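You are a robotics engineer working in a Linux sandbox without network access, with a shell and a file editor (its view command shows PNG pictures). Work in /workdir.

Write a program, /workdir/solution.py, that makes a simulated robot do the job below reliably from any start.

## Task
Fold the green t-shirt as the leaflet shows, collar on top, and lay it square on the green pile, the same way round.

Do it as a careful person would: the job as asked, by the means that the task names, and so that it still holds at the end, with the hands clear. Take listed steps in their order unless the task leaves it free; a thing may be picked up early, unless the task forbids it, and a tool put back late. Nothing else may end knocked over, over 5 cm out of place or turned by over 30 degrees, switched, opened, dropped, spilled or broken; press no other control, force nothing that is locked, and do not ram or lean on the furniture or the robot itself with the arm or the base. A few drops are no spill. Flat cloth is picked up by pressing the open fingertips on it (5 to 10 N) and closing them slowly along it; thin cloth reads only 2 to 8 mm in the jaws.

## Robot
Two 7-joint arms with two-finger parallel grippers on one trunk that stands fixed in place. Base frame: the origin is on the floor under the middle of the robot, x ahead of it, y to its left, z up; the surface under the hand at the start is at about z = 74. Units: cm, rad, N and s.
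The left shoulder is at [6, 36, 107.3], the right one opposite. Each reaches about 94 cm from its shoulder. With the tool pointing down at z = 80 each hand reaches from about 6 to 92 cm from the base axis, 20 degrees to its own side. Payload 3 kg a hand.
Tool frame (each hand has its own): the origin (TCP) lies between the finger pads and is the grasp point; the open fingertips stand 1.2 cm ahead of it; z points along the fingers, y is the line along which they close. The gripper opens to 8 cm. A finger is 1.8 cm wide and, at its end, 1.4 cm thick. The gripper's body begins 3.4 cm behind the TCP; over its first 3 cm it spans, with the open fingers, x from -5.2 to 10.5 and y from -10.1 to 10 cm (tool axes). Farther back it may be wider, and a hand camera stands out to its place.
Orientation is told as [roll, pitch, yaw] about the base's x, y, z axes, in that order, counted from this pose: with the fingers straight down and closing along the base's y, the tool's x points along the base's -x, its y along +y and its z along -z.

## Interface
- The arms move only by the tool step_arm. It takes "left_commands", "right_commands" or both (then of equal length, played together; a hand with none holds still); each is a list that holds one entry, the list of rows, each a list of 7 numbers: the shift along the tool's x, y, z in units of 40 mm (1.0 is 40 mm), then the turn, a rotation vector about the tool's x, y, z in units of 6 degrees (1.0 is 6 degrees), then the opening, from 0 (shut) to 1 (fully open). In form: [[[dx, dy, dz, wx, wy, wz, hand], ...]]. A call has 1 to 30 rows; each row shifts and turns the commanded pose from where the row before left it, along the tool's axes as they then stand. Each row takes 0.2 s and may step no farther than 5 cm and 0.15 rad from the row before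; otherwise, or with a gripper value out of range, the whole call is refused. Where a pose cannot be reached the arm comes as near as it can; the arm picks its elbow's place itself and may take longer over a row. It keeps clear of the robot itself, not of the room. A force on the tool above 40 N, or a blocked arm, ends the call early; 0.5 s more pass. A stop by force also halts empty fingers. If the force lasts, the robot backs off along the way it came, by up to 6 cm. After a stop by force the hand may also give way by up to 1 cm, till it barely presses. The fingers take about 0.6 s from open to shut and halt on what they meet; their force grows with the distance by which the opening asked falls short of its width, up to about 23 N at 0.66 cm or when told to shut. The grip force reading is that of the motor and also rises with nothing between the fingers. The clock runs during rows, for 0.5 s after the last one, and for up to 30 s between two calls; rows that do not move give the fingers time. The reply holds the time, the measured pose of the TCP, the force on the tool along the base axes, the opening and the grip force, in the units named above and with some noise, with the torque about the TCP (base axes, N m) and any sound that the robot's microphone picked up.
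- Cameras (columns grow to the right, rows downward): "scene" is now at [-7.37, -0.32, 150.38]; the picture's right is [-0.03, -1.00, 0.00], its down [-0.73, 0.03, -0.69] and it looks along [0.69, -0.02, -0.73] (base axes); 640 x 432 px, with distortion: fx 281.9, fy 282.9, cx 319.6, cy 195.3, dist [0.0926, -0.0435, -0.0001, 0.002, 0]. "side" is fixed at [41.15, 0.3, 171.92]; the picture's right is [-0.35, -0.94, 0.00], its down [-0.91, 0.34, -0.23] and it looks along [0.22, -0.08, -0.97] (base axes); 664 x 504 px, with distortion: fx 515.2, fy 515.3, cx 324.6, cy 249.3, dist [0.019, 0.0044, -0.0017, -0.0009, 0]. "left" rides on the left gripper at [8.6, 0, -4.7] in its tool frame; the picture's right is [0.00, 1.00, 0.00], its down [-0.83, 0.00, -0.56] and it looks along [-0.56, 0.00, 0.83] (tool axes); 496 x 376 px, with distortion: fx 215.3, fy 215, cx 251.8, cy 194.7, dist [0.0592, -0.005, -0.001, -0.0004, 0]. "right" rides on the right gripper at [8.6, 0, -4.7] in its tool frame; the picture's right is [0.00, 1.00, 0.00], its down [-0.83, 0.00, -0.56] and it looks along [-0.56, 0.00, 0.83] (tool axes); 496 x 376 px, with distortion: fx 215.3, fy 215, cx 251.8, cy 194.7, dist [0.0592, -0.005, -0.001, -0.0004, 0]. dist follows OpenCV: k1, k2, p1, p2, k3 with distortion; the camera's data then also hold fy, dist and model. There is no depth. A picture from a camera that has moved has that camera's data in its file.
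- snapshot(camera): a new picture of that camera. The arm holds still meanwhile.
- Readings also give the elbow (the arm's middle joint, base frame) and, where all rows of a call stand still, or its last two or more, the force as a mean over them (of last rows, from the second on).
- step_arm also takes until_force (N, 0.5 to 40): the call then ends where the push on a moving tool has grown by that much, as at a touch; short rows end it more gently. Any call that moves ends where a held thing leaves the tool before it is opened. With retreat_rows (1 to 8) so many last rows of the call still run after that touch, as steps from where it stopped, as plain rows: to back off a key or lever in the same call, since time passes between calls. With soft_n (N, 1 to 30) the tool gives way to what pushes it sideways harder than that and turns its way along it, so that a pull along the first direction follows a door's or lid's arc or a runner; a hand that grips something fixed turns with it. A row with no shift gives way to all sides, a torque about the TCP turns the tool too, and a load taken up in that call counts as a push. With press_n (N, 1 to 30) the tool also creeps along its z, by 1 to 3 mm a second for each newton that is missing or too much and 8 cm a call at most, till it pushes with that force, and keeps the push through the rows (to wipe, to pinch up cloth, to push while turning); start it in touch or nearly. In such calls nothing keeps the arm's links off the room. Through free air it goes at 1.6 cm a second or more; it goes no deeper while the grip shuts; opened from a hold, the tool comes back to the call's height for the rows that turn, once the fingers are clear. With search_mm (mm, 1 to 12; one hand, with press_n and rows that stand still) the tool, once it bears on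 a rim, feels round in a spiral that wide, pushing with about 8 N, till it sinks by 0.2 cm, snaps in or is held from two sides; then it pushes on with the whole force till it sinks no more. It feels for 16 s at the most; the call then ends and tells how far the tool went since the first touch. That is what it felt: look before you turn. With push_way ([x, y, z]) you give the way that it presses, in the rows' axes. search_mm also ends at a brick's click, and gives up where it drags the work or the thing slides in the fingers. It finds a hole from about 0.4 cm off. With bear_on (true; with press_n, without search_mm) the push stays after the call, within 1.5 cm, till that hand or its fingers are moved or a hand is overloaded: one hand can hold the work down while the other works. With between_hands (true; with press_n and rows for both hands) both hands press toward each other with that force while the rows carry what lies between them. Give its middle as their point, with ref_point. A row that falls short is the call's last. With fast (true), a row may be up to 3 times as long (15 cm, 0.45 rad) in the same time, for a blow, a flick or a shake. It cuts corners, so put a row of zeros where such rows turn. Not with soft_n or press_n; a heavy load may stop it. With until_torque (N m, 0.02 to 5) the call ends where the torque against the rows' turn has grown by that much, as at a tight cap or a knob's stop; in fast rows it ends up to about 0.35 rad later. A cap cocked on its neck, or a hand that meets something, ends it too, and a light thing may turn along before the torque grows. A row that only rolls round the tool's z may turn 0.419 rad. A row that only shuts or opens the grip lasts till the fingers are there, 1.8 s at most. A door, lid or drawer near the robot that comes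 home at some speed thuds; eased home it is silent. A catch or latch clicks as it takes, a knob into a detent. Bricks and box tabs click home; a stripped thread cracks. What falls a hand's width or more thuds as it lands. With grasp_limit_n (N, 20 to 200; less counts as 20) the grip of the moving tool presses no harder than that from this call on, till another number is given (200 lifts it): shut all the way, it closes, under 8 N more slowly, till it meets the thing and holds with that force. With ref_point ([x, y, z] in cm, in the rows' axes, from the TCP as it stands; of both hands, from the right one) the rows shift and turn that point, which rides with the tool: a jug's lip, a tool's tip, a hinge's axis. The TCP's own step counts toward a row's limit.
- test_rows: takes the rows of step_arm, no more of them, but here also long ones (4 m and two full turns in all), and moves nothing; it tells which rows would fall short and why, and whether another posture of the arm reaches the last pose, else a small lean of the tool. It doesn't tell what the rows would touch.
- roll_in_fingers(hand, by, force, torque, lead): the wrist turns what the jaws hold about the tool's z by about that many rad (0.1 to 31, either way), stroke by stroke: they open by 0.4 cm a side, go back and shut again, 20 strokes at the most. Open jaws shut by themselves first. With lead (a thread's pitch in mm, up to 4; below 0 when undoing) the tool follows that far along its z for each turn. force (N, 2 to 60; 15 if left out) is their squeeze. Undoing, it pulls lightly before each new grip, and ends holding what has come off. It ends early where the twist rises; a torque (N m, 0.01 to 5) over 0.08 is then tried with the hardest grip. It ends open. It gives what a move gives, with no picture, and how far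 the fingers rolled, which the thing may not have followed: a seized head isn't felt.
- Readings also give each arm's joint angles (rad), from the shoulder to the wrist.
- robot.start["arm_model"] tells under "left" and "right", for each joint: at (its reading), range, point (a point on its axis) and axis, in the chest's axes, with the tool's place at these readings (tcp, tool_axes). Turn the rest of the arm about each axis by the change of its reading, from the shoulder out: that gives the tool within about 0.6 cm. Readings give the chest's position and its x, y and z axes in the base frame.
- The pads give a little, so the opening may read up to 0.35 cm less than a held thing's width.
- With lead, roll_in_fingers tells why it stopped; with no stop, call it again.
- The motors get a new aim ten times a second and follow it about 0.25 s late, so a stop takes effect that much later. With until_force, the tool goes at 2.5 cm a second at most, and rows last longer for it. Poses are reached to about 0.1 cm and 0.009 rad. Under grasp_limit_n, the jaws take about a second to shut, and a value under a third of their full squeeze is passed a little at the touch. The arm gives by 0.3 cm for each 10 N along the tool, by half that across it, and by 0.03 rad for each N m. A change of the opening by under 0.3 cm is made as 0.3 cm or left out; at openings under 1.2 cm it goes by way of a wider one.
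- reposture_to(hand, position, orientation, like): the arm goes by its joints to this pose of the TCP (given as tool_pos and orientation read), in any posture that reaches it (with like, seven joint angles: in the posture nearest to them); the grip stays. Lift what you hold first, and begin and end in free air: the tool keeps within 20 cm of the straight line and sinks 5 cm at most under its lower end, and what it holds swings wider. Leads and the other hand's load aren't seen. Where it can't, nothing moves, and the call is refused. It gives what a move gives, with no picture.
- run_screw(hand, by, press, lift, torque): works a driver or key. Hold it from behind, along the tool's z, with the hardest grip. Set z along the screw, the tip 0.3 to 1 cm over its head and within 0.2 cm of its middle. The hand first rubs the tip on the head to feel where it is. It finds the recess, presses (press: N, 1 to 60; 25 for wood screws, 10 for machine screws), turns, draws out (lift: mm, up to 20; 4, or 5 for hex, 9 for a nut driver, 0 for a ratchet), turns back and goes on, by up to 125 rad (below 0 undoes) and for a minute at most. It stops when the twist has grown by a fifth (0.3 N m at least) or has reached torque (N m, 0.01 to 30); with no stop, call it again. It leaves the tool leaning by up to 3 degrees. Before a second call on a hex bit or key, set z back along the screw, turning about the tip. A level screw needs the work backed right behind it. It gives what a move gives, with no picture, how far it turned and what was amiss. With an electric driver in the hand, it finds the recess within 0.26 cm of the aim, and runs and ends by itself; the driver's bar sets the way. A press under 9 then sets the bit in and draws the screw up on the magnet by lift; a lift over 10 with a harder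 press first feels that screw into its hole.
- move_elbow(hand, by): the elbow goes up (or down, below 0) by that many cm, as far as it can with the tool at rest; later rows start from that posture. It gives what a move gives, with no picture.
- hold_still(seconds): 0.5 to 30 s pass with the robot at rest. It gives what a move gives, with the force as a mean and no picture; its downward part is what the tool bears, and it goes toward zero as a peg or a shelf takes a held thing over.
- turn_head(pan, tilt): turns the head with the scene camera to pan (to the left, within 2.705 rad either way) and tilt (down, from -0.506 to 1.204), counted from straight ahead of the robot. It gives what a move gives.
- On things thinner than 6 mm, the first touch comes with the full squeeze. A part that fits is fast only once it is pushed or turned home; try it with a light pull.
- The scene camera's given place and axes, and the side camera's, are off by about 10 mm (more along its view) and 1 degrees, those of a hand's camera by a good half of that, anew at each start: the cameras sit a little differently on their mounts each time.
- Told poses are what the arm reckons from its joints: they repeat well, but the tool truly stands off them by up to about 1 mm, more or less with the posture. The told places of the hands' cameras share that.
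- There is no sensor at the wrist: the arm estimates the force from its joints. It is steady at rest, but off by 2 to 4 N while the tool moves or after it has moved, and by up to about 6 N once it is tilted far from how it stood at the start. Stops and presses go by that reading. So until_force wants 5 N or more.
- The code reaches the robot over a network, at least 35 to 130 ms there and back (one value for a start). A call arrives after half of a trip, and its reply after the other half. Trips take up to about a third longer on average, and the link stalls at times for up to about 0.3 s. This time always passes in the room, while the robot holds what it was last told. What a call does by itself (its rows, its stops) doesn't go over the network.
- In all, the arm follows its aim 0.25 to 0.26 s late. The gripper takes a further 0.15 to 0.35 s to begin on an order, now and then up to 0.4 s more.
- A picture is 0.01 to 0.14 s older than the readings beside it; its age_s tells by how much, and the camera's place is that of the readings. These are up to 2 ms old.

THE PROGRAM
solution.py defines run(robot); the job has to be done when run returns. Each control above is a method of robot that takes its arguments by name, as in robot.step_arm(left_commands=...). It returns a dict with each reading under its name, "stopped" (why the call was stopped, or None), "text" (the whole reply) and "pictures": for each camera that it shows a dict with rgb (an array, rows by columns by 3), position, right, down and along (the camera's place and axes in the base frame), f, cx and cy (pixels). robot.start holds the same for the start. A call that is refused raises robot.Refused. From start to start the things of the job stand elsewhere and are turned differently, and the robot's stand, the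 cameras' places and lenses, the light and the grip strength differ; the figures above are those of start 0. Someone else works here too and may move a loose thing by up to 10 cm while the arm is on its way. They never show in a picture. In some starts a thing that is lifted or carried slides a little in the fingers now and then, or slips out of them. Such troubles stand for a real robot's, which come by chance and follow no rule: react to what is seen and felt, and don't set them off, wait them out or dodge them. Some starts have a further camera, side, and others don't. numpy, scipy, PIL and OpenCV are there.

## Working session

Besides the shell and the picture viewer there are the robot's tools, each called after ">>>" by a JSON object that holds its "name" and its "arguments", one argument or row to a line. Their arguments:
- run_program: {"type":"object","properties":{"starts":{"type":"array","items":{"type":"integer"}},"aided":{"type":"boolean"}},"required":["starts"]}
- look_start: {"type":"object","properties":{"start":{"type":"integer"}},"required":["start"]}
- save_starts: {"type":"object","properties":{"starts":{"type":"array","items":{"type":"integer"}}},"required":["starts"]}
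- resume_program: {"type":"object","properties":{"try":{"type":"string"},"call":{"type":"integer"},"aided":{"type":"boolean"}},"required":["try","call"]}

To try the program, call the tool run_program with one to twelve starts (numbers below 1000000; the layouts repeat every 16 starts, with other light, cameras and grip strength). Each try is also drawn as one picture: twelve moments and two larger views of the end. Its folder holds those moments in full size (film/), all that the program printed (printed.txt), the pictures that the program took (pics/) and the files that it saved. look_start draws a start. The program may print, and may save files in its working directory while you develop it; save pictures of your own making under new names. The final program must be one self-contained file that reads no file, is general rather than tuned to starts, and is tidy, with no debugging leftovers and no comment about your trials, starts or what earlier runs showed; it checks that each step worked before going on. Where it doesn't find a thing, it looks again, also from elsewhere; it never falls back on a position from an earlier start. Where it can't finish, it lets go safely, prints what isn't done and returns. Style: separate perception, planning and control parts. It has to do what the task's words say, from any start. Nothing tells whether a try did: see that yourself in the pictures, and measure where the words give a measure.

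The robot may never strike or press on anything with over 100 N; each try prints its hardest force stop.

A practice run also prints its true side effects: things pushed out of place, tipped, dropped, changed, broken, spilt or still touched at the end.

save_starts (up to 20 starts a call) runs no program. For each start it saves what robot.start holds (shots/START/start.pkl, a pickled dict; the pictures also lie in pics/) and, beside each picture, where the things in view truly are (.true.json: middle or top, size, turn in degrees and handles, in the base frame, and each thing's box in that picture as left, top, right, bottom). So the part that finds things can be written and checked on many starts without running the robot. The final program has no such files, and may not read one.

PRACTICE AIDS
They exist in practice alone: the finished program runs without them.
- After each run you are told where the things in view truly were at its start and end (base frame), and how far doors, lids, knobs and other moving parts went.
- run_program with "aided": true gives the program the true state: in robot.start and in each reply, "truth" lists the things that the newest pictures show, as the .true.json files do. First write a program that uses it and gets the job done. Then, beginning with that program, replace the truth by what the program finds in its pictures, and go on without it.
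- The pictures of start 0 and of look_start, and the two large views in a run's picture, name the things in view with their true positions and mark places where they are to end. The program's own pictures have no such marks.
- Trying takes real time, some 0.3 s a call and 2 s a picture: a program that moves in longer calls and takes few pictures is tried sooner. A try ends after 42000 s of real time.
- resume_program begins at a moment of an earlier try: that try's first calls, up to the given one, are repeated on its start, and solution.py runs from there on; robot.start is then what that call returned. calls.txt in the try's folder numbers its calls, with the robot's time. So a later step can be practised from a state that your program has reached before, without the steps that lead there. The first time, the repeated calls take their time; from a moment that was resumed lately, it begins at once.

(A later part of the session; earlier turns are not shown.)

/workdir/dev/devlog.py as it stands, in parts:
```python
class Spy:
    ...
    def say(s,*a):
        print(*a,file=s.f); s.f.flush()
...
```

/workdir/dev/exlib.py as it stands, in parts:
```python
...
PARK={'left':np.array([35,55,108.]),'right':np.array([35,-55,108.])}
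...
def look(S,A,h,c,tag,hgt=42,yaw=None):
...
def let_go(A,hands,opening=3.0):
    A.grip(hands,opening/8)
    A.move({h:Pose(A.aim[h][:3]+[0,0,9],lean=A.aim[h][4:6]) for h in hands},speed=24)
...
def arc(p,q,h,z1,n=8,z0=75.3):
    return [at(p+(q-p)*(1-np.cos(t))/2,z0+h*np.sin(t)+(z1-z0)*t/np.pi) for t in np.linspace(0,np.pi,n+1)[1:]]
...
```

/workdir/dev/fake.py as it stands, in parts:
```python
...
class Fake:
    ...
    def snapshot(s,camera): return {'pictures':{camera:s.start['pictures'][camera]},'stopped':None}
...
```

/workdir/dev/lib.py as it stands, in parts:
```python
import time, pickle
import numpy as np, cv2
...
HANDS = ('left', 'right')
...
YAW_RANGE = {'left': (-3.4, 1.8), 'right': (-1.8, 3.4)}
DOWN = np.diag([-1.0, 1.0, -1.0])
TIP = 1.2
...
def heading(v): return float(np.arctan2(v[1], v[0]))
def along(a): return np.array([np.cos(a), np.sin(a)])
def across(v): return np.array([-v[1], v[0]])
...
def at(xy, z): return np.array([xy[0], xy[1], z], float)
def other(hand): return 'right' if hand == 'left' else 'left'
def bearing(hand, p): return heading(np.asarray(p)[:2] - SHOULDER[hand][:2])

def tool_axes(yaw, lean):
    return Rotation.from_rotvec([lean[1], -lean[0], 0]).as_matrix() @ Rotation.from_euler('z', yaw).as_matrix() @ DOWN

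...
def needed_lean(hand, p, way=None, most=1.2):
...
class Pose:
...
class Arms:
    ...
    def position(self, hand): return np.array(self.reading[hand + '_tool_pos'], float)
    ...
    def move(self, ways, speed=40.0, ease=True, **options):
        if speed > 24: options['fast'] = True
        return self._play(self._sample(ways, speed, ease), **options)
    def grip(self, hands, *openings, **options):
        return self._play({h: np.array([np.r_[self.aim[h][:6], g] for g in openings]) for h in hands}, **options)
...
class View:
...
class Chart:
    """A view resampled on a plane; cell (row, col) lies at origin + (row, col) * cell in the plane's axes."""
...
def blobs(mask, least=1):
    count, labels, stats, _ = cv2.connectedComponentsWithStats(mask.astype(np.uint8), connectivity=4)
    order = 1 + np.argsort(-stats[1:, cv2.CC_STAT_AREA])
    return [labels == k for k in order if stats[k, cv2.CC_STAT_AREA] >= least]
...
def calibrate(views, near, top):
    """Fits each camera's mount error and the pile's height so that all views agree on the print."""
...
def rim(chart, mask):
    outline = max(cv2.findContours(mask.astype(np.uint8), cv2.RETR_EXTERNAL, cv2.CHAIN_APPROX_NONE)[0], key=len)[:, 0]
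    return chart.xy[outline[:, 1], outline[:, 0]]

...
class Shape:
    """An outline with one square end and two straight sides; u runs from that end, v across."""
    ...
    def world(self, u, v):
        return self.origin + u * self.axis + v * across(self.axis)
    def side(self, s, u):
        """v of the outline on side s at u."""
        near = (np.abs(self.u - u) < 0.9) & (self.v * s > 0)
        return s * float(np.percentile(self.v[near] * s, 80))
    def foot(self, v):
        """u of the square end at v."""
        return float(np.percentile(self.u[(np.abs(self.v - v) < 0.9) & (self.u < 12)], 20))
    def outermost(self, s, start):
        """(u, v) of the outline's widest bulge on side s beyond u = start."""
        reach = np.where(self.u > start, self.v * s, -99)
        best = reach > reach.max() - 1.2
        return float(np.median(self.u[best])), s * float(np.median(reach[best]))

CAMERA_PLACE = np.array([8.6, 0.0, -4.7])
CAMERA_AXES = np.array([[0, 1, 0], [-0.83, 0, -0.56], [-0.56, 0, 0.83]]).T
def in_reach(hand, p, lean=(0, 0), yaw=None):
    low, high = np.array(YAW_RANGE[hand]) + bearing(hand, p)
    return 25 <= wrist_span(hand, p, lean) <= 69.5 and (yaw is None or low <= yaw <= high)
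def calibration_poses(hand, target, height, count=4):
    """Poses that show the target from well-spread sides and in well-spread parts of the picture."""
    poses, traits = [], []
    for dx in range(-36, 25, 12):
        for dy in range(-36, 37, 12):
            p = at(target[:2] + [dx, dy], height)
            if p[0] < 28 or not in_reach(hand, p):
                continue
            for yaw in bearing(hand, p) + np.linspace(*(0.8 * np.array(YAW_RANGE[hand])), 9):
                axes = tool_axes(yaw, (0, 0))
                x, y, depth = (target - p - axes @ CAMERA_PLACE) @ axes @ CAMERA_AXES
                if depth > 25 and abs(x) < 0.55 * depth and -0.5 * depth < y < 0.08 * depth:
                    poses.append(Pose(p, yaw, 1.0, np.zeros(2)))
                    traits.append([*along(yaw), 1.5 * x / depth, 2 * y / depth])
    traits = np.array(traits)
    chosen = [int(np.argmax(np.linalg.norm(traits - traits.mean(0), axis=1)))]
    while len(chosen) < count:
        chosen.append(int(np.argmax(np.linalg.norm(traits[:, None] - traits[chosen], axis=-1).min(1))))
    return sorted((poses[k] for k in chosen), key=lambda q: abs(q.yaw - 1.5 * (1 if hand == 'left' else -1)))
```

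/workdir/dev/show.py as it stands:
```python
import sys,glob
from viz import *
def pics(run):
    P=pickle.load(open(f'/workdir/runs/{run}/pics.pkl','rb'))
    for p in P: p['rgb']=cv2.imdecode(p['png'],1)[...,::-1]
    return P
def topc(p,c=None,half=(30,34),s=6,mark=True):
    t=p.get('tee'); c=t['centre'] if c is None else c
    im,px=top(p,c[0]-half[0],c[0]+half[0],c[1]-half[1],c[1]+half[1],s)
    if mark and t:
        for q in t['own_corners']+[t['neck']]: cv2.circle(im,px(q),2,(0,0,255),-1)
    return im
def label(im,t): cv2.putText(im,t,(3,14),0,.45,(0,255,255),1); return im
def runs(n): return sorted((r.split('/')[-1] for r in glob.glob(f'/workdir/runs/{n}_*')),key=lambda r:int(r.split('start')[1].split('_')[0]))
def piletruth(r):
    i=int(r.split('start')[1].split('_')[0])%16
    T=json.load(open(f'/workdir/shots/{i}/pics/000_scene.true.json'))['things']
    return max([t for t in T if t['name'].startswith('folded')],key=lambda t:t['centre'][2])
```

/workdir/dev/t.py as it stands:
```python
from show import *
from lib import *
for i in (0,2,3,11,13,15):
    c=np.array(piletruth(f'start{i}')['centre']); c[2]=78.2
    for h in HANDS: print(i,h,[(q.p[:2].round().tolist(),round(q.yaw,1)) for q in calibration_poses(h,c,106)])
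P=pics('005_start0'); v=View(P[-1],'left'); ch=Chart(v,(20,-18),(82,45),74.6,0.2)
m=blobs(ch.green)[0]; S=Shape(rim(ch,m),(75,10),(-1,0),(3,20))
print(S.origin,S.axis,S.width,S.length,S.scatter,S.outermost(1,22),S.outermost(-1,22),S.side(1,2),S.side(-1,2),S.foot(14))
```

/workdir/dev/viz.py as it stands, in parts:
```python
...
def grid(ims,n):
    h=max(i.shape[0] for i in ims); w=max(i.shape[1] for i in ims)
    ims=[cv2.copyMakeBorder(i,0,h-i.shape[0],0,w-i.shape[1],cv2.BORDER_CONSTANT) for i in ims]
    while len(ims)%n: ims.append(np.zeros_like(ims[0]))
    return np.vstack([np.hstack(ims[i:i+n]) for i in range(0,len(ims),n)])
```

```bash
cd /workdir/dev; python3 - <<'E'
s=open('per2.py').read()
a=s.index('def calibration_poses')
s=s[:a]+'''def calibration_poses(hand, target, height, count=4):
    """Poses that show the target from well-spread sides and in well-spread parts of the picture."""
    poses, traits = [], []
    for dx, dy, tilt in itertools.product(range(-36, 25, 10), range(-35, 36, 10), (-0.25, 0.25)):
        p = at(target[:2] + [dx, dy], height)
        if p[0] < 28:
            continue
        for yaw in bearing(hand, p) + np.linspace(*(0.75 * np.array(YAW_RANGE[hand])), 8):
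            lean = tilt * along(yaw)
            axes = tool_axes(yaw, lean)
            x, y, depth = (target - p - axes @ CAMERA_PLACE) @ axes @ CAMERA_AXES
            if 25 < depth < 52 and abs(x) < 0.55 * depth and -0.5 * depth < y < 0.08 * depth and in_reach(hand, p, lean):
                poses.append(Pose(p, yaw, 1.0, lean))
                traits.append([*along(yaw), 1.5 * x / depth, 2 * y / depth])
    traits = np.array(traits)
    chosen = [int(np.argmax(np.linalg.norm(traits - traits.mean(0), axis=1)))]
    while len(chosen) < count:
        chosen.append(int(np.argmax(np.linalg.norm(traits[:, None] - traits[chosen], axis=-1).min(1))))
    return sorted((poses[k] for k in chosen), key=lambda q: q.yaw * (-1 if hand == 'left' else 1))
'''
open('per2.py','w').write(s)
s=open('ctl.py').read()
s=s.replace('import time, pickle','import time, pickle, itertools')
s=s.replace('''    return Rotation.from_rotvec([lean[1], -lean[0], 0]).as_matrix() @ Rotation.from_euler('z', yaw).as_matrix() @ DOWN''','''    return spin([lean[1], -lean[0], 0]) @ spin([0, 0, yaw]) @ DOWN''')
s=s.replace('def tool_axes','def spin(vector): return cv2.Rodrigues(np.array(vector, float))[0]\ndef tool_axes')
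open('ctl.py','w').write(s)
E
cat ctl.py per.py per2.py > lib.py; time python3 t.py | sed 's/np.float64//g'
cat > e6.py <<'E'
M={}
def snap(S,h): return View(S.snapshot(camera=h)['pictures'][h],h,M.get(h))
def calib(S,A,pile):
    S.tag='cal'; views=[]
    for h in ('right','left'):
        for k,q in enumerate(calibration_poses(h,at(pile,78.2),106)):
            w={h:q}
            if k==0: w[other(h)]=Pose(PARK[other(h)],bearing(other(h),PARK[other(h)])*0.5)
            A.move(w,speed=65); views.append(snap(S,h))
    r=calibrate(views,np.array(pile),78.2); M.update(r[0]); S.say('CAL',{k:np.round(v,4).tolist() for k,v in r[0].items()},r[1:])
def look2(S,A,h,c,tag,hgt=42):
    look(S,A,h,np.array(c),tag,hgt); p=dict(S.pics[-1]); p['rgb']=cv2.imdecode(p['png'],1)[...,::-1]; return View(p,h,M.get(h))
def shape(S,A,h,c,o,u,tag,straight=(3,20),hgt=42):
    v=look2(S,A,h,c,tag,hgt); ch=Chart(v,(28,-16),(82,45),74.6,0.2)
    s=Shape(rim(ch,blobs(ch.green)[0]),o,u,straight)
    S.say('SHAPE',tag,s.origin.round(2),s.axis.round(3),'w',round(s.width,2),'len',round(s.length,2),'sc',round(s.scatter,2),{k:[round(s.side(k,x),1) for x in np.arange(1,s.length-2,4)] for k in(1,-1)})
    return s
def press(S,A,spots,opening=3.0,z=75.25):
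    ways={}; down={}
    for h,(p,yaw) in spots.items():
        lean=needed_lean(h,at(p,Z+TIP),along(yaw),0.32)
        ways[h]=[Pose(at(A.position(h),max(86,A.position(h)[2]))),Pose(at(p,86),yaw,opening/8,lean),Pose(at(p,z+3),lean=lean)]
        down[h]=Pose(at(p,z),lean=lean)
    A.move(ways,speed=45); A.move(down,speed=4.5,ease=False)
    A.grip(list(spots),0)
def side_fold(S,A,s,k,line,zs,tag):
    S.tag=tag
    h='left' if (k*across(s.axis))[1]>0 else 'right'; yaw=heading(-s.axis)
    pts={h:(s.foot(k*13)+1.7,s.side(k,2)-k*0.7)}
    u,v=s.outermost(k,22); pts[other(h)]=(u,v-k*0.9)
    S.say('pts',pts)
    press(S,A,{g:(s.world(*p),yaw) for g,p in pts.items()})
    ways={}
    for g,(u,v) in pts.items():
        p,q=s.world(u,v),s.world(u,2*line-v)
        ways[g]=[Pose(w) for w in arc(p,q,0.8*np.linalg.norm(q-p)/2,76.1 if g==h else zs)]
    A.move(ways,speed=20); let_go(A,HANDS)
def body(S,A):
    calib(S,A,(48.6,-24.8)); c=(55,9.6)
    s=shape(S,A,'left',c,(76,10),(-1,0),'flat')
    side_fold(S,A,s,1,9.45,76.4,'foldR')
    s2=shape(S,A,'left',c,s.origin,s.axis,'foldR')
    side_fold(S,A,s2,-1,s2.width/2-18.9,77.2,'foldL')
    s=shape(S,A,'left',c,s.origin,s.axis,'foldL',(3,32))
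    S.tag='hem'; yaw=heading(-s.axis)
    pts={h:(s.foot(k*7)+0.8,s.side(k,2)-k*1.9) for h,k in zip(HANDS,(-1,1))}
    press(S,A,{h:(s.world(*pts[h]),yaw+k*np.pi/2) for h,k in zip(HANDS,(-1,1))},3.4,75.35)
    uf=s.length-22.6
    A.move({h:[Pose(w) for w in arc(s.world(u,v),s.world(2*uf-u,v),0.85*uf,78.0)] for h,(u,v) in pts.items()},speed=23)
    for h in HANDS: snap(S,h)
    let_go(A,HANDS)
    shape(S,A,'left',(45,9.6),s.world(uf,0),s.axis,'hem',(3,17),34)
E
cat ctl.py per.py per2.py devlog.py exlib.py e6.py > ../solution.py
```

```text
0 left [([53.0, -10.0], (0.0)), ([33.0, -20.0], (-1.4)), ([53.0, -10.0], (-3.3)), ([33.0, -30.0], (-3.7))]
0 right [([63.0, -30.0], (-1.2)), ([63.0, -30.0], (0.4)), ([33.0, -30.0], (1.7)), ([73.0, -50.0], (1.8))]
2 left [([57.0, -9.0], (0.6)), ([37.0, 1.0], (-0.6)), ([67.0, 1.0], (-2.0)), ([47.0, 11.0], (-3.1))]
2 right [([47.0, 11.0], (-0.5)), ([47.0, -19.0], (0.7)), ([37.0, -19.0], (2.5)), ([57.0, 11.0], (2.7))]
3 left [([34.0, -20.0], (-0.3)), ([74.0, 10.0], (-1.2)), ([54.0, 10.0], (-2.5)), ([54.0, -20.0], (-3.4))]
3 right [([44.0, -10.0], (-0.7)), ([34.0, 10.0], (0.2)), ([74.0, -20.0], (1.1)), ([54.0, 10.0], (3.3))]
11 left [([51.0, -11.0], (0.5)), ([51.0, -11.0], (-2.2)), ([41.0, 9.0], (-3.2)), ([31.0, -21.0], (-3.7))]
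11 right [([41.0, 9.0], (-0.4)), ([51.0, -11.0], (0.8)), ([31.0, -21.0], (2.5)), ([51.0, 9.0], (2.8))]
13 left [([36.0, -30.0], (0.2)), ([46.0, -20.0], (-1.3)), ([36.0, -30.0], (-2.6)), ([46.0, -30.0], (-3.0))]
13 right [([56.0, -40.0], (-1.4)), ([36.0, -30.0], (1.1)), ([56.0, -80.0], (1.3)), ([36.0, -30.0], (2.8))]
15 left [([38.0, -29.0], (0.2)), ([48.0, -29.0], (-1.3)), ([38.0, -9.0], (-1.8)), ([48.0, -29.0], (-3.0))]
15 right [([58.0, -29.0], (-0.7)), ([58.0, -59.0], (0.5)), ([38.0, -39.0], (1.9)), ([68.0, -29.0], (2.7))]
[77.03988515  7.90520365] [-0.99986251  0.01658204] 32.18663501202979 42.96589489844516 0.16280929039859832 (31.692145485329338, 21.053569373974767) (34.32149389198515, -22.42552591517357) 16.148090558451162 -16.073350195592443 -0.40128194090266933
real	0m1.011s
user	0m0.920s
sys	0m0.134s
```

>>> {"name": "resume_program", "arguments": {
  "try": "005_start0",
  "call": 62,
  "aided": true
}}

```text
start 0: the program ran to its end; ended at 138 s after 44 calls; force stops 0; side effects: none; picture: runs/007_start0/film.png
truly, at the start (base frame, cm): green t-shirt middle [60.9, -0.6, 76.8], its own corners (two of the hem, then the upper outer ends) [[58.2, -6.6, 74.2], [67.3, -5.0, 74.2], [70.4, -2.3, 74.1], [52.1, -3.9, 74.1]], the middle of its top edge [64.2, 9.0, 74.2], 20% lying open; folded green t-shirt middle [48.6, -24.8, 77.1], turned -64.0 degrees; folded green t-shirt middle [49.8, -25.3, 75.0], turned -67.0 degrees
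truly, at the end (base frame, cm): green t-shirt middle [45.7, 8.9, 75.3], its own corners (two of the hem, then the upper outer ends) [[33.3, 11.6, 74.2], [33.6, 5.4, 74.1], [48.2, 10.6, 75.1], [44.2, 4.5, 75.4]], the middle of its top edge [36.2, 9.6, 74.2], 28% lying open; folded green t-shirt middle [48.6, -24.8, 77.1], turned -64.0 degrees
```

```bash
cd /workdir/dev; grep -v "^        T" ../runs/007_start0/log.txt | sed 's/np.float64//g' | cut -c1-330; cat > t.py <<'E'
from show import *
P=pics('007_start0'); ims=[label(topc(p,(54,9.6),(27,28),s=8),p['tag']) for p in P if p['tag']!='cal' and p['reading'][p['cam']+'_tool_pos'][2]>95]
ims+=[p['rgb'][...,::-1] for p in P if p['reading'][p['cam']+'_tool_pos'][2]<95]
cv2.imwrite('/tmp/a.png',grid(ims,3))
E
python3 t.py
```

```text
#1 7s clk78.0 [cal]  L[34.9, 54.9, 108.1] F[-0.3, -0.8, -0.2] w8.0 R[62.7, -29.8, 105.8] F[-2.2, -0.3, 0.5] w8.0
#2 snap right [cal] pic0
#3 14s clk80.0 [cal]  R[62.6, -29.9, 105.9] F[0.5, 0.3, 2.4] w8.0
#4 snap right [cal] pic1
#5 21s clk82.2 [cal]  R[32.7, -29.8, 105.9] F[-0.4, -0.7, 0.5] w8.0
#6 snap right [cal] pic2
#7 28s clk84.1 [cal]  R[72.6, -49.9, 105.8] F[-0.4, -0.5, -1.0] w8.0
#8 snap right [cal] pic3
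#9 36s clk86.7 [cal]  L[52.5, -9.8, 106.1] F[-1.6, 0.1, 0.1] w8.0 R[35.0, -55.0, 108.0] F[-1.4, -0.4, 0.8] w8.0
#10 snap left [cal] pic4
#11 44s clk88.5 [cal]  L[32.6, -19.8, 106.4] F[-0.5, -0.2, -0.1] w8.0
#12 snap left [cal] pic5
#13 51s clk90.7 [cal]  L[52.5, -9.9, 106.2] F[-1.2, 0.2, -0.6] w8.0
#14 snap left [cal] pic6
#15 56s clk92.1 [cal]  L[32.5, -29.8, 106.3] F[0.4, 1.6, -0.3] w8.0
#16 snap left [cal] pic7
CAL {'left': [0.1422, -0.3024, 0.2676, 0.0045, 0.0123, -0.0055], 'right': [-0.7015, 0.1599, -0.3351, -0.0067, -0.0089, -0.0007]} (array([[ 48.13786085, -28.06081344],
       [ 41.49712051, -24.14183524],
       [ 43.62723949, -30.3063023 ]]), (78.05889298649258), (0.8681831798702654), ['right', 'left', 'left', 'left', 'left'])
#17 66s clk95.5 [flat]  L[52.4, 11.0, 109.1] F[-0.3, 1.5, -0.4] w8.0
#18 snap left [flat] pic8
SHAPE flat [76.8   9.11] [-1.     0.001] w 31.97 len 42.6 sc 0.19 {1: [15.8, 16.1, 16.1, 15.9, 15.9, 15.9, 16.3, 20.7, 20.6, 18.0], -1: [-15.7, -16.1, -16.1, -16.1, -15.9, -15.9, -15.9, -21.1, -22.5, -18.0]}
pts {'right': (1.4920655913684362, 15.290073479687655), 'left': (31.685778653513687, 19.83103883576804)}
#19 79s clk98.4 [foldR]  L[44.8, -10.8, 78.5] F[0.5, 0.2, 0.3] w3.0 R[75.3, -6.2, 78.2] F[-1.1, 1.0, 2.6] w3.0
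#20 103s clk99.8 [foldR]  L[44.9, -10.8, 75.6] F[-1.2, 0.7, 4.9] w3.01 R[75.4, -6.4, 75.4] F[-2.9, -0.7, 9.3] w2.98
#21 127s clk100.9 [foldR]  L[44.9, -10.8, 75.6] F[0.3, 1.2, 4.8] w0.25 R[75.4, -6.2, 75.4] F[-1.1, 1.6, 7.5] w0.24
#22 175s clk103.3 [foldR]  L[44.9, 10.0, 76.6] F[0.8, 0.4, -0.6] w0.25 R[75.5, 5.2, 75.9] F[-4.0, -0.4, 3.1] w0.24
#23 199s clk104.5 [foldR]  L[44.9, 10.0, 76.6] F[0.7, 0.7, -0.8] w3.04 R[75.4, 5.3, 75.9] F[-2.9, -0.7, 1.6] w3.02
#24 220s clk105.7 [foldR]  L[45.0, 10.0, 85.6] F[0.7, 0.0, -0.8] w3.05 R[75.5, 5.3, 84.9] F[-0.9, -1.7, 0.6] w3.04
#25 231s clk108.3 [foldR]  L[52.4, 11.0, 109.1] F[0.2, 0.4, 0.5] w8.0 R[34.9, -55.0, 108.0] F[-1.3, -0.9, 0.7] w3.04
#26 snap left [foldR] pic9
SHAPE foldR [77.47 11.  ] [-1.     0.027] w 24.98 len 43.48 sc 0.14 {1: [12.4, 12.6, 12.5, 12.6, 12.5, 12.4, 12.3, 12.2, 12.3, 12.4, 12.3], -1: [-12.2, -12.7, -12.6, -12.5, -12.5, -12.5, -12.6, -18.4, -20.7, -15.4, -6.1]}
pts {'left': (4.2169528595806405, -11.460861252925321), 'right': (33.335754377967824, -19.3065874878982)}
#27 241s clk111.8 [foldL]  L[73.4, 22.5, 78.1] F[-0.1, 0.3, -0.8] w3.0 R[44.9, 31.1, 78.0] F[-1.3, -0.5, 1.9] w3.04
#28 264s clk113.7 [foldL]  L[73.4, 22.4, 75.4] F[0.3, -0.4, 5.4] w2.99 R[45.0, 31.2, 75.5] F[-1.0, 1.0, 7.1] w2.95
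#29 286s clk114.9 [foldL]  L[73.4, 22.4, 75.4] F[-0.1, -1.2, 5.9] w0.25 R[45.0, 31.1, 75.5] F[0.2, -3.9, 9.9] w0.3
#30 375s clk119.0 [foldL]  L[73.1, 12.4, 76.1] F[-0.8, 0.7, 2.9] w0.25 R[44.1, 5.3, 77.0] F[-0.8, 0.4, 2.8] w0.3
#31 405s clk120.1 [foldL]  L[73.0, 12.4, 76.0] F[-0.7, 0.1, 1.0] w3.05 R[44.1, 5.3, 77.1] F[-0.8, 0.2, 2.2] w2.99
#32 425s clk121.2 [foldL]  L[73.1, 12.4, 85.0] F[0.2, -0.2, -1.1] w3.05 R[44.2, 5.3, 86.0] F[-0.3, -0.8, 1.2] w3.0
#33 431s clk123.5 [foldL]  L[52.4, 11.0, 109.1] F[-0.7, 0.8, 0.3] w8.0 R[34.9, -55.0, 108.0] F[-0.8, 0.1, 0.5] w3.0
#34 snap left [foldL] pic10
SHAPE foldL [77.64  8.64] [-1.    -0.002] w 17.79 len 43.65 sc 0.23 {1: [8.7, 8.8, 9.0, 9.0, 9.0, 9.0, 8.8, 8.6, 8.7, 8.8, 8.6], -1: [-9.0, -9.2, -9.2, -9.0, -9.0, -8.8, -8.6, -8.8, -9.2, -8.7, -8.5]}
#35 441s clk126.7 [hem]  L[77.2, 15.5, 78.2] F[-2.0, 1.1, -0.8] w3.36 R[77.3, 1.5, 78.1] F[-1.1, 0.2, 1.2] w3.3
#36 459s clk128.1 [hem]  L[77.2, 15.6, 75.6] F[-2.3, 0.9, 8.6] w3.37 R[77.5, 1.6, 75.7] F[-3.7, -0.2, 11.2] w3.29
#37 484s clk129.2 [hem]  L[77.2, 15.5, 75.6] F[-2.9, -1.0, 7.0] w0.34 R[77.4, 1.6, 75.7] F[-7.7, -1.4, 10.0] w0.28
#38 560s clk132.9 [hem]  L[35.5, 15.6, 78.2] F[-0.5, -0.4, -0.5] w0.34 R[36.1, 1.5, 77.8] F[-0.7, -1.1, 2.2] w0.26
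#39 snap left [hem] pic11
#40 snap right [hem] pic12
#41 591s clk134.2 [hem]  L[35.5, 15.6, 78.2] F[-0.6, 0.0, -0.3] w3.04 R[36.1, 1.5, 77.8] F[-0.8, -1.4, 2.1] w2.96
#42 614s clk135.3 [hem]  L[35.6, 15.5, 87.2] F[-0.4, 0.5, -1.8] w3.04 R[36.1, 1.6, 86.9] F[-1.8, -1.9, 0.4] w2.96
#43 621s clk137.8 [hem]  L[42.5, 11.2, 101.2] F[-1.3, 0.3, -1.4] w8.0 R[35.0, -55.0, 108.0] F[-1.8, -1.8, 1.6] w2.96
#44 snap left [hem] pic13
SHAPE hem [55.99  8.48] [-1.    -0.005] w 19.34 len 23.16 sc 0.18 {1: [9.5, 9.7, 9.6, 9.8, 9.8, 9.4], -1: [-9.4, -9.5, -9.8, -9.8, -10.0, -8.8]}
```

View /tmp/a.png

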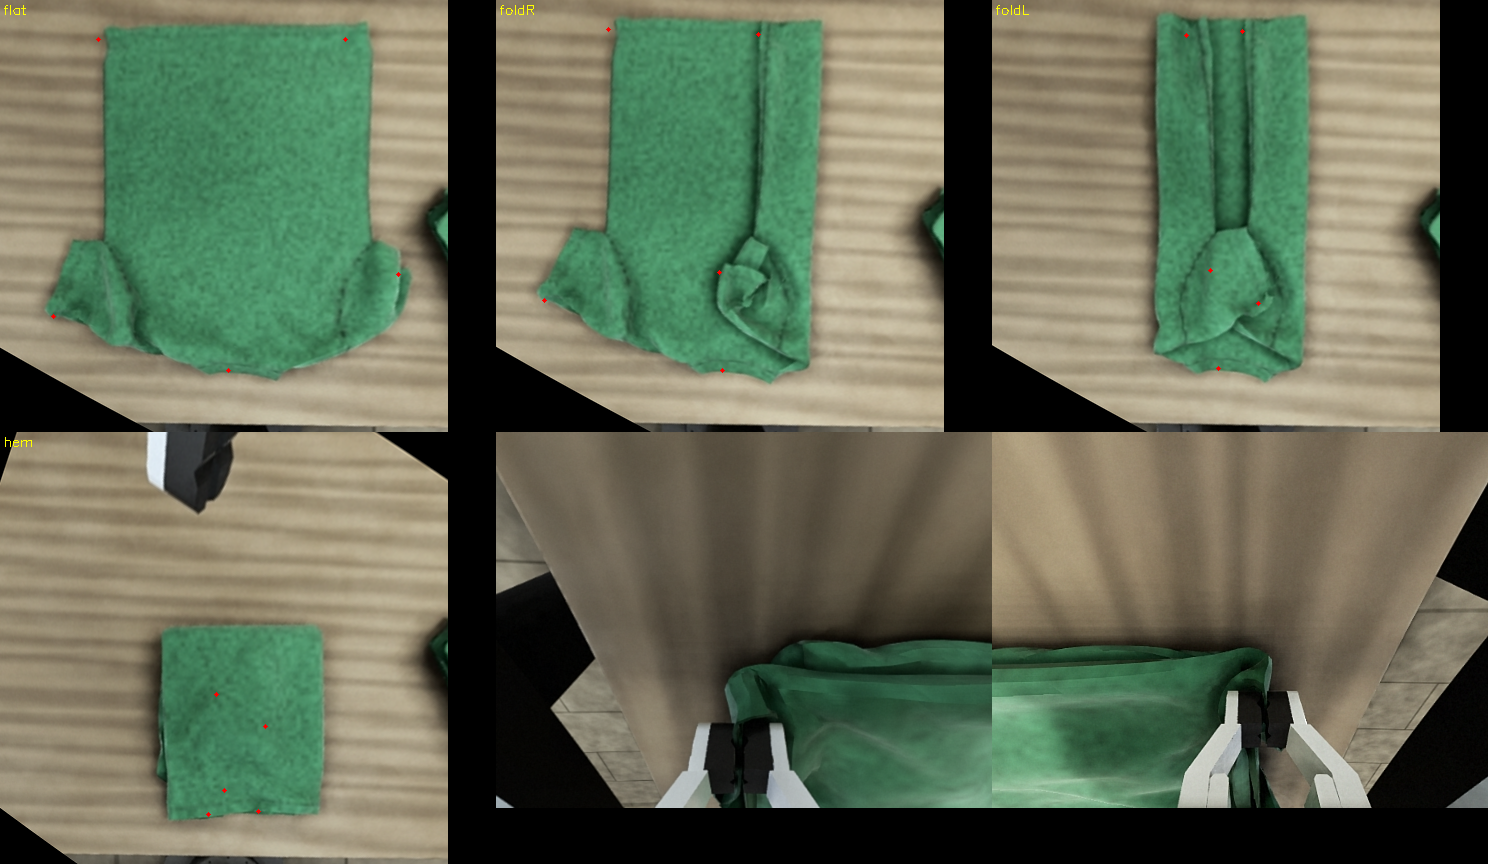

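```bash
cd /workdir/dev; grep -A1 "^#\(17\|25\|33\|37\|38\|43\) " ../runs/007_start0/log.txt | grep " T "; python3 - <<'E'
s=open('e6.py').read()
a=s.index('def body')
s=s[:a]+'''
M.update({'left': np.array([0.1422, -0.3024, 0.2676, 0.0045, 0.0123, -0.0055]), 'right': np.array([-0.7015, 0.1599, -0.3351, -0.0067, -0.0089, -0.0007])})
PC=np.array([48.6,-24.8]); PA=along(np.radians(26))
def place(S,A,offs):
    """offs: hand->lateral offset (left +)"""
    hs=list(offs); turn=np.radians(26)
    S.tag='lift'
    A.move({h:[Pose(A.aim[h][:3]+[-3,0,7]),Pose(A.aim[h][:3]+[-14,0,22]),Pose(A.aim[h][:3]+[-14,0,31])] for h in hs},speed=23)
    def P(h,u,z): return at(PC+PA*u+across(PA)*offs[h],78.2+z)
    A.move({h:Pose(P(h,13.5,28),A.yaw(h)+turn) for h in hs},speed=23)
    S.tag='over'; snap(S,'scene')
    A.move({h:[Pose(P(h,13.5,22.5)),Pose(P(h,9,19)),Pose(P(h,-4.5,5.5)),Pose(P(h,-9.6,2.6))] for h in hs},speed=15)
    S.tag='laid'; snap(S,'scene')
    for h in hs: snap(S,h)
    let_go(A,hs,3.6)
    look2(S,A,'left',PC,'placed',38); look2(S,A,'right',PC,'placed',38)
    A.move({'right':Pose([30,-50,84],0.9,1,0.35*along(0.9))},speed=45); S.tag='side'; snap(S,'right')
'''
open('e6lib.py','w').write(s)
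E
cat > e7.py <<'E'
def body(S,A):
    S.tag='hem'
    A.move({h:[Pose(w) for w in arc(A.position(h)[:2],np.array([38.3,A.position(h)[1]]),17,78.0)] for h in HANDS},speed=23)
    let_go(A,HANDS)
    s=shape(S,A,'left',(45,9.6),(57,8.6),(-1,0),'hem',(3,17),34)
    S.tag='turn'; yaw=heading(-s.axis)
    press(S,A,{h:(s.world(1.0,k*6.9),yaw+k*np.pi/2) for h,k in zip(HANDS,(-1,1))},4.4,75.6)
    place(S,A,{'left':6.9,'right':-6.9})
E
cat ctl.py per.py per2.py devlog.py exlib.py e6lib.py e7.py > ../solution.py
```

```text
        T [[76.1, 25.3, 74.5], [76.1, -5.5, 74.8], [46.7, -12.2, 74.3], [41.5, 31.0, 75.3]] [34.8, 9.1, 74.2] 77.0 0.92
        T [[77.4, 23.6, 74.5], [76.8, 4.9, 75.1], [47.0, 9.7, 76.0], [43.5, 31.6, 75.3]] [34.8, 9.3, 74.2] 77.1 0.74
        T [[76.6, 13.3, 75.1], [77.1, 6.4, 75.1], [47.3, 10.4, 75.3], [43.1, 4.4, 76.1]] [35.0, 9.4, 74.2] 77.5 0.51
        T [[77.3, 12.7, 75.9], [78.4, 6.1, 75.5], [48.5, 10.6, 75.3], [44.3, 4.6, 76.0]] [36.2, 9.7, 74.2] 77.5 0.52
        T [[34.3, 12.1, 77.5], [34.1, 5.5, 76.2], [48.2, 10.6, 75.1], [44.1, 4.6, 75.4]] [36.2, 9.7, 74.2] 78.1 0.25
        T [[33.3, 11.6, 74.2], [33.6, 5.4, 74.1], [48.2, 10.6, 75.1], [44.2, 4.5, 75.4]] [36.2, 9.6, 74.2] 77.4 0.28
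```

>>> {"name": "resume_program", "arguments": {
  "try": "007_start0",
  "call": 99,
  "aided": true
}}

```text
start 0: the program ran to its end; ended at 161 s after 23 calls; force stops 0; side effects: none; picture: runs/008_start0/film.png
truly, at the start (base frame, cm): green t-shirt middle [60.9, -0.6, 76.8], its own corners (two of the hem, then the upper outer ends) [[58.2, -6.6, 74.2], [67.3, -5.0, 74.2], [70.4, -2.3, 74.1], [52.1, -3.9, 74.1]], the middle of its top edge [64.2, 9.0, 74.2], 20% lying open; folded green t-shirt middle [48.6, -24.8, 77.1], turned -64.0 degrees; folded green t-shirt middle [49.8, -25.3, 75.0], turned -67.0 degrees
truly, at the end (base frame, cm): green t-shirt middle [64.6, -23.8, 77.1], its own corners (two of the hem, then the upper outer ends) [[54.5, -11.8, 77.2], [61.5, -34.6, 74.1], [64.4, -23.4, 74.9], [60.7, -21.9, 75.2]], the middle of its top edge [69.1, -30.3, 74.1], 21% lying open; folded green t-shirt middle [48.6, -24.8, 77.1], turned -64.0 degrees; folded green t-shirt middle [49.8, -25.3, 75.0], turned -67.0 degrees
```

```bash
cd /workdir/dev; cat ../runs/008_start0/log.txt | sed 's/np.float64//g' | cut -c1-250
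```

```text
#1 71s clk132.7 [hem]  L[38.2, 15.7, 77.6] F[-0.5, -0.9, -0.3] w0.34 R[38.3, 1.2, 78.2] F[-0.4, 0.2, 1.4] w0.26
        T [[36.9, 12.5, 77.2], [36.2, 5.3, 76.9], [48.2, 10.6, 75.1], [44.3, 4.6, 75.5]] [36.1, 9.6, 74.2] 78.0 0.26
#2 93s clk133.8 [hem]  L[38.2, 15.7, 77.6] F[-0.7, 0.0, -0.3] w3.04 R[38.2, 1.2, 78.3] F[0.6, -0.3, 1.6] w2.96
        T [[36.4, 11.9, 76.5], [35.8, 4.9, 75.5], [48.3, 10.6, 75.1], [44.4, 4.6, 75.5]] [36.1, 9.6, 74.2] 78.0 0.26
#3 118s clk135.2 [hem]  L[38.3, 15.8, 86.6] F[-0.8, 0.1, -1.8] w3.04 R[38.4, 1.2, 87.3] F[0.2, 0.0, 0.1] w2.96
        T [[35.5, 11.8, 74.3], [35.7, 5.2, 74.4], [48.2, 10.6, 75.1], [44.3, 4.5, 75.5]] [36.1, 9.6, 74.2] 77.4 0.27
#4 124s clk137.8 [hem]  L[42.5, 11.4, 100.7] F[-0.7, 0.4, -0.5] w8.0 R[35.9, -55.4, 108.2] F[-2.0, -1.7, 0.9] w2.96
        T [[35.5, 11.8, 74.3], [35.7, 5.2, 74.4], [48.2, 10.6, 75.1], [44.3, 4.5, 75.5]] [36.1, 9.6, 74.2] 77.4 0.27
#5 snap left [hem] pic0
SHAPE hem [57.19  8.29] [-1.  0.] w 19.52 len 22.19 sc 0.17 {1: [9.3, 9.7, 9.7, 9.9, 9.9], -1: [-9.5, -9.5, -9.9, -9.9, -10.1]}
#6 140s clk140.7 [turn]  L[56.2, 15.4, 78.3] F[-0.7, 1.1, -0.5] w4.4 R[55.8, 1.5, 78.4] F[0.1, 0.1, 1.0] w4.36
        T [[35.5, 11.8, 74.3], [35.7, 5.2, 74.4], [48.2, 10.6, 75.1], [44.3, 4.6, 75.5]] [36.1, 9.6, 74.2] 77.3 0.27
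#7 173s clk142.1 [turn]  L[56.3, 15.3, 75.9] F[-2.2, 4.1, 16.9] w4.43 R[55.8, 1.5, 75.9] F[-0.9, -3.0, 9.1] w4.39
        T [[35.7, 12.0, 74.4], [36.0, 5.2, 74.5], [48.3, 10.6, 75.0], [44.4, 4.6, 75.5]] [36.3, 9.7, 74.2] 77.2 0.27
#8 218s clk143.9 [turn]  L[56.2, 15.1, 76.0] F[-1.4, -0.7, 15.9] w0.78 R[55.9, 1.6, 75.9] F[-3.2, 0.1, 12.1] w0.62
        T [[37.1, 12.1, 74.4], [37.6, 4.9, 74.6], [49.5, 10.6, 75.1], [45.7, 4.5, 75.5]] [37.5, 9.6, 74.2] 77.5 0.26
#9 277s clk146.6 [lift]  L[42.2, 15.4, 106.2] F[-0.6, -0.8, -0.9] w0.6 R[41.8, 1.5, 106.4] F[-3.3, -0.8, 0.8] w0.6
        T [[41.3, 15.1, 84.6], [39.4, 0.9, 86.3], [41.7, 10.8, 95.4], [39.9, 5.4, 91.4]] [43.3, 8.4, 84.3] 106.8 0.09
#10 318s clk148.8 [lift]  L[55.5, -9.0, 106.0] F[2.7, -4.5, -0.2] w0.46 R[62.2, -23.1, 106.0] F[-5.4, 3.0, 0.4] w0.59
      TEXT ['left hand out of reach, approached as far as the arm can: row 8 (row 8: the arm would meet the other arm; short by 2.4 cm and 0.035 rad)']
        T [[54.9, -9.5, 84.4], [61.3, -24.2, 85.7], [57.8, -13.8, 95.0], [58.9, -19.2, 91.2]] [61.6, -14.6, 84.4] 106.4 0.1
#11 snap scene [over] pic1
#12 342s clk150.2 [over]  L[57.2, -11.9, 101.4] F[-0.2, -1.7, -0.3] w0.46 R[63.4, -25.4, 100.5] F[-1.8, 1.6, 0.0] w0.59
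      TEXT ['left hand out of reach, approached as far as the arm can: row 3 (row 3: the arm would meet the other arm; short by 1.2 cm and 0.0 rad)']
        T [[56.5, -11.6, 79.7], [62.1, -26.6, 80.3], [59.0, -16.1, 89.8], [59.7, -21.2, 85.7]] [61.5, -16.8, 79.0] 101.2 0.1
#13 snap scene [laid] pic2
#14 snap left [laid] pic3
#15 snap right [laid] pic4
#16 370s clk151.8 [laid]  L[57.2, -11.8, 101.4] F[-0.6, -0.3, 0.0] w3.56 R[63.5, -25.3, 100.5] F[-0.6, -0.2, 1.4] w3.59
        T [[54.5, -11.8, 77.2], [61.5, -34.6, 74.1], [64.4, -23.4, 74.9], [60.7, -21.9, 75.2]] [69.1, -30.3, 74.1] 81.8 0.21
#17 394s clk153.2 [laid]  L[57.2, -11.8, 104.6] F[-0.7, 0.6, -1.2] w3.56 R[63.4, -25.3, 107.3] F[-2.3, 0.0, 2.6] w3.59
      TEXT ['left hand out of reach, approached as far as the arm can: row 2 (row 2: the arm would meet the other arm; short by 3.5 cm and 0.0 rad)']
        T [[54.5, -11.8, 77.2], [61.5, -34.6, 74.1], [64.4, -23.4, 74.9], [60.7, -21.9, 75.2]] [69.1, -30.3, 74.1] 81.8 0.21
#18 400s clk155.7 [placed]  L[45.2, -19.9, 105.0] F[0.5, 0.4, 0.2] w7.97 R[35.0, -55.0, 107.9] F[-0.5, -0.1, 0.1] w3.59
        T [[54.5, -11.8, 77.2], [61.5, -34.6, 74.1], [64.4, -23.4, 74.9], [60.7, -21.9, 75.2]] [69.1, -30.3, 74.1] 81.8 0.21
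#19 snap left [placed] pic5
#20 411s clk159.3 [placed]  L[34.9, 54.9, 107.8] F[-0.9, 0.0, -1.1] w7.97 R[45.8, -25.8, 105.0] F[0.7, -0.7, 2.0] w7.99
        T [[54.5, -11.8, 77.2], [61.5, -34.6, 74.1], [64.4, -23.4, 74.9], [60.7, -21.9, 75.2]] [69.1, -30.3, 74.1] 81.8 0.21
#21 snap right [placed] pic6
#22 417s clk161.1 [placed]  R[29.9, -50.1, 84.1] F[-1.5, -0.9, 1.2] w7.99
        T [[54.5, -11.8, 77.2], [61.5, -34.6, 74.1], [64.4, -23.4, 74.9], [60.7, -21.9, 75.2]] [69.1, -30.3, 74.1] 81.8 0.21
#23 snap right [side] pic7
```

View /workdir/runs/008_start0/film.png

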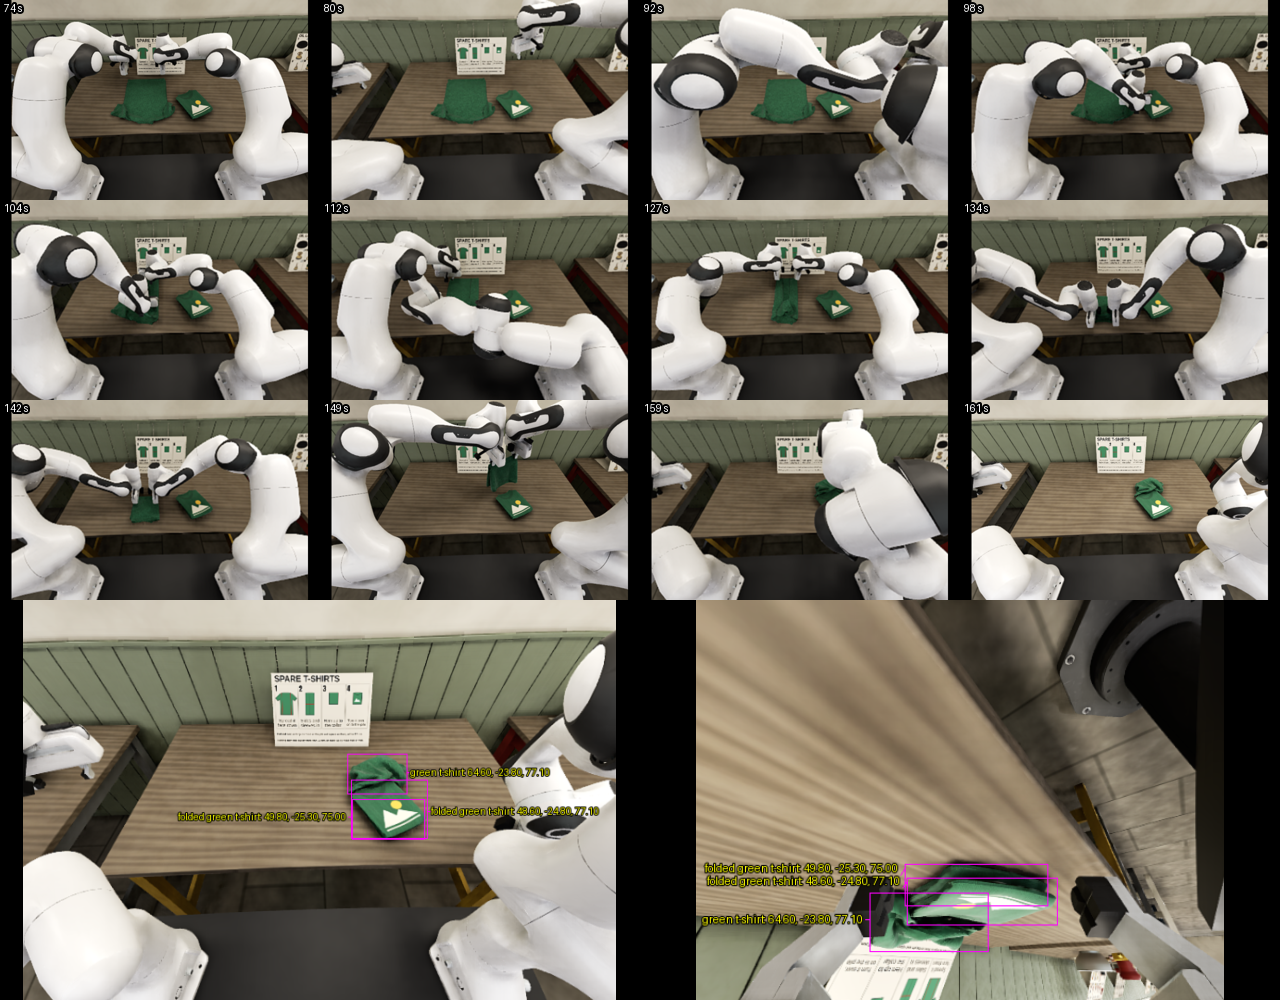

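```bash
cd /workdir/dev; cat > t.py <<'E'
from show import *
P=pics('008_start0'); 
ims=[topc(P[0],(46,9),(18,18),10),cv2.resize(P[1]['rgb'][40:220,280:480,::-1],None,fx=2.4,fy=2.1,interpolation=cv2.INTER_CUBIC),cv2.resize(P[2]['rgb'][60:240,280:480,::-1],None,fx=2.4,fy=2.1,interpolation=cv2.INTER_CUBIC)]+[p['rgb'][...,::-1] for p in P[3:5]]
cv2.imwrite('/tmp/a.png',grid(ims,3))
P=pics('007_start0')
cv2.imwrite('/tmp/b.png',cv2.resize(grid([p['rgb'][...,::-1] for p in P[:8]],4),None,fx=.7,fy=.7))
E
python3 t.py; tail -30 ../runs/008_start0/calls.txt | cut -c1-100
```

```text
93 120.1 s step_arm
94 121.2 s step_arm
95 123.5 s step_arm
96 123.6 s snapshot
97 126.7 s step_arm
98 128.1 s step_arm
99 129.2 s step_arm
100 132.7 s step_arm
101 133.8 s step_arm
102 135.2 s step_arm
103 137.8 s step_arm
104 137.8 s snapshot
105 140.7 s step_arm
106 142.1 s step_arm
107 143.9 s step_arm
108 146.6 s step_arm
109 148.8 s step_arm
110 148.9 s snapshot
111 150.2 s step_arm
112 150.3 s snapshot
113 150.3 s snapshot
114 150.4 s snapshot
115 151.8 s step_arm
116 153.2 s step_arm
117 155.7 s step_arm
118 155.7 s snapshot
119 159.3 s step_arm
120 159.4 s snapshot
121 161.1 s step_arm
122 161.1 s snapshot
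```

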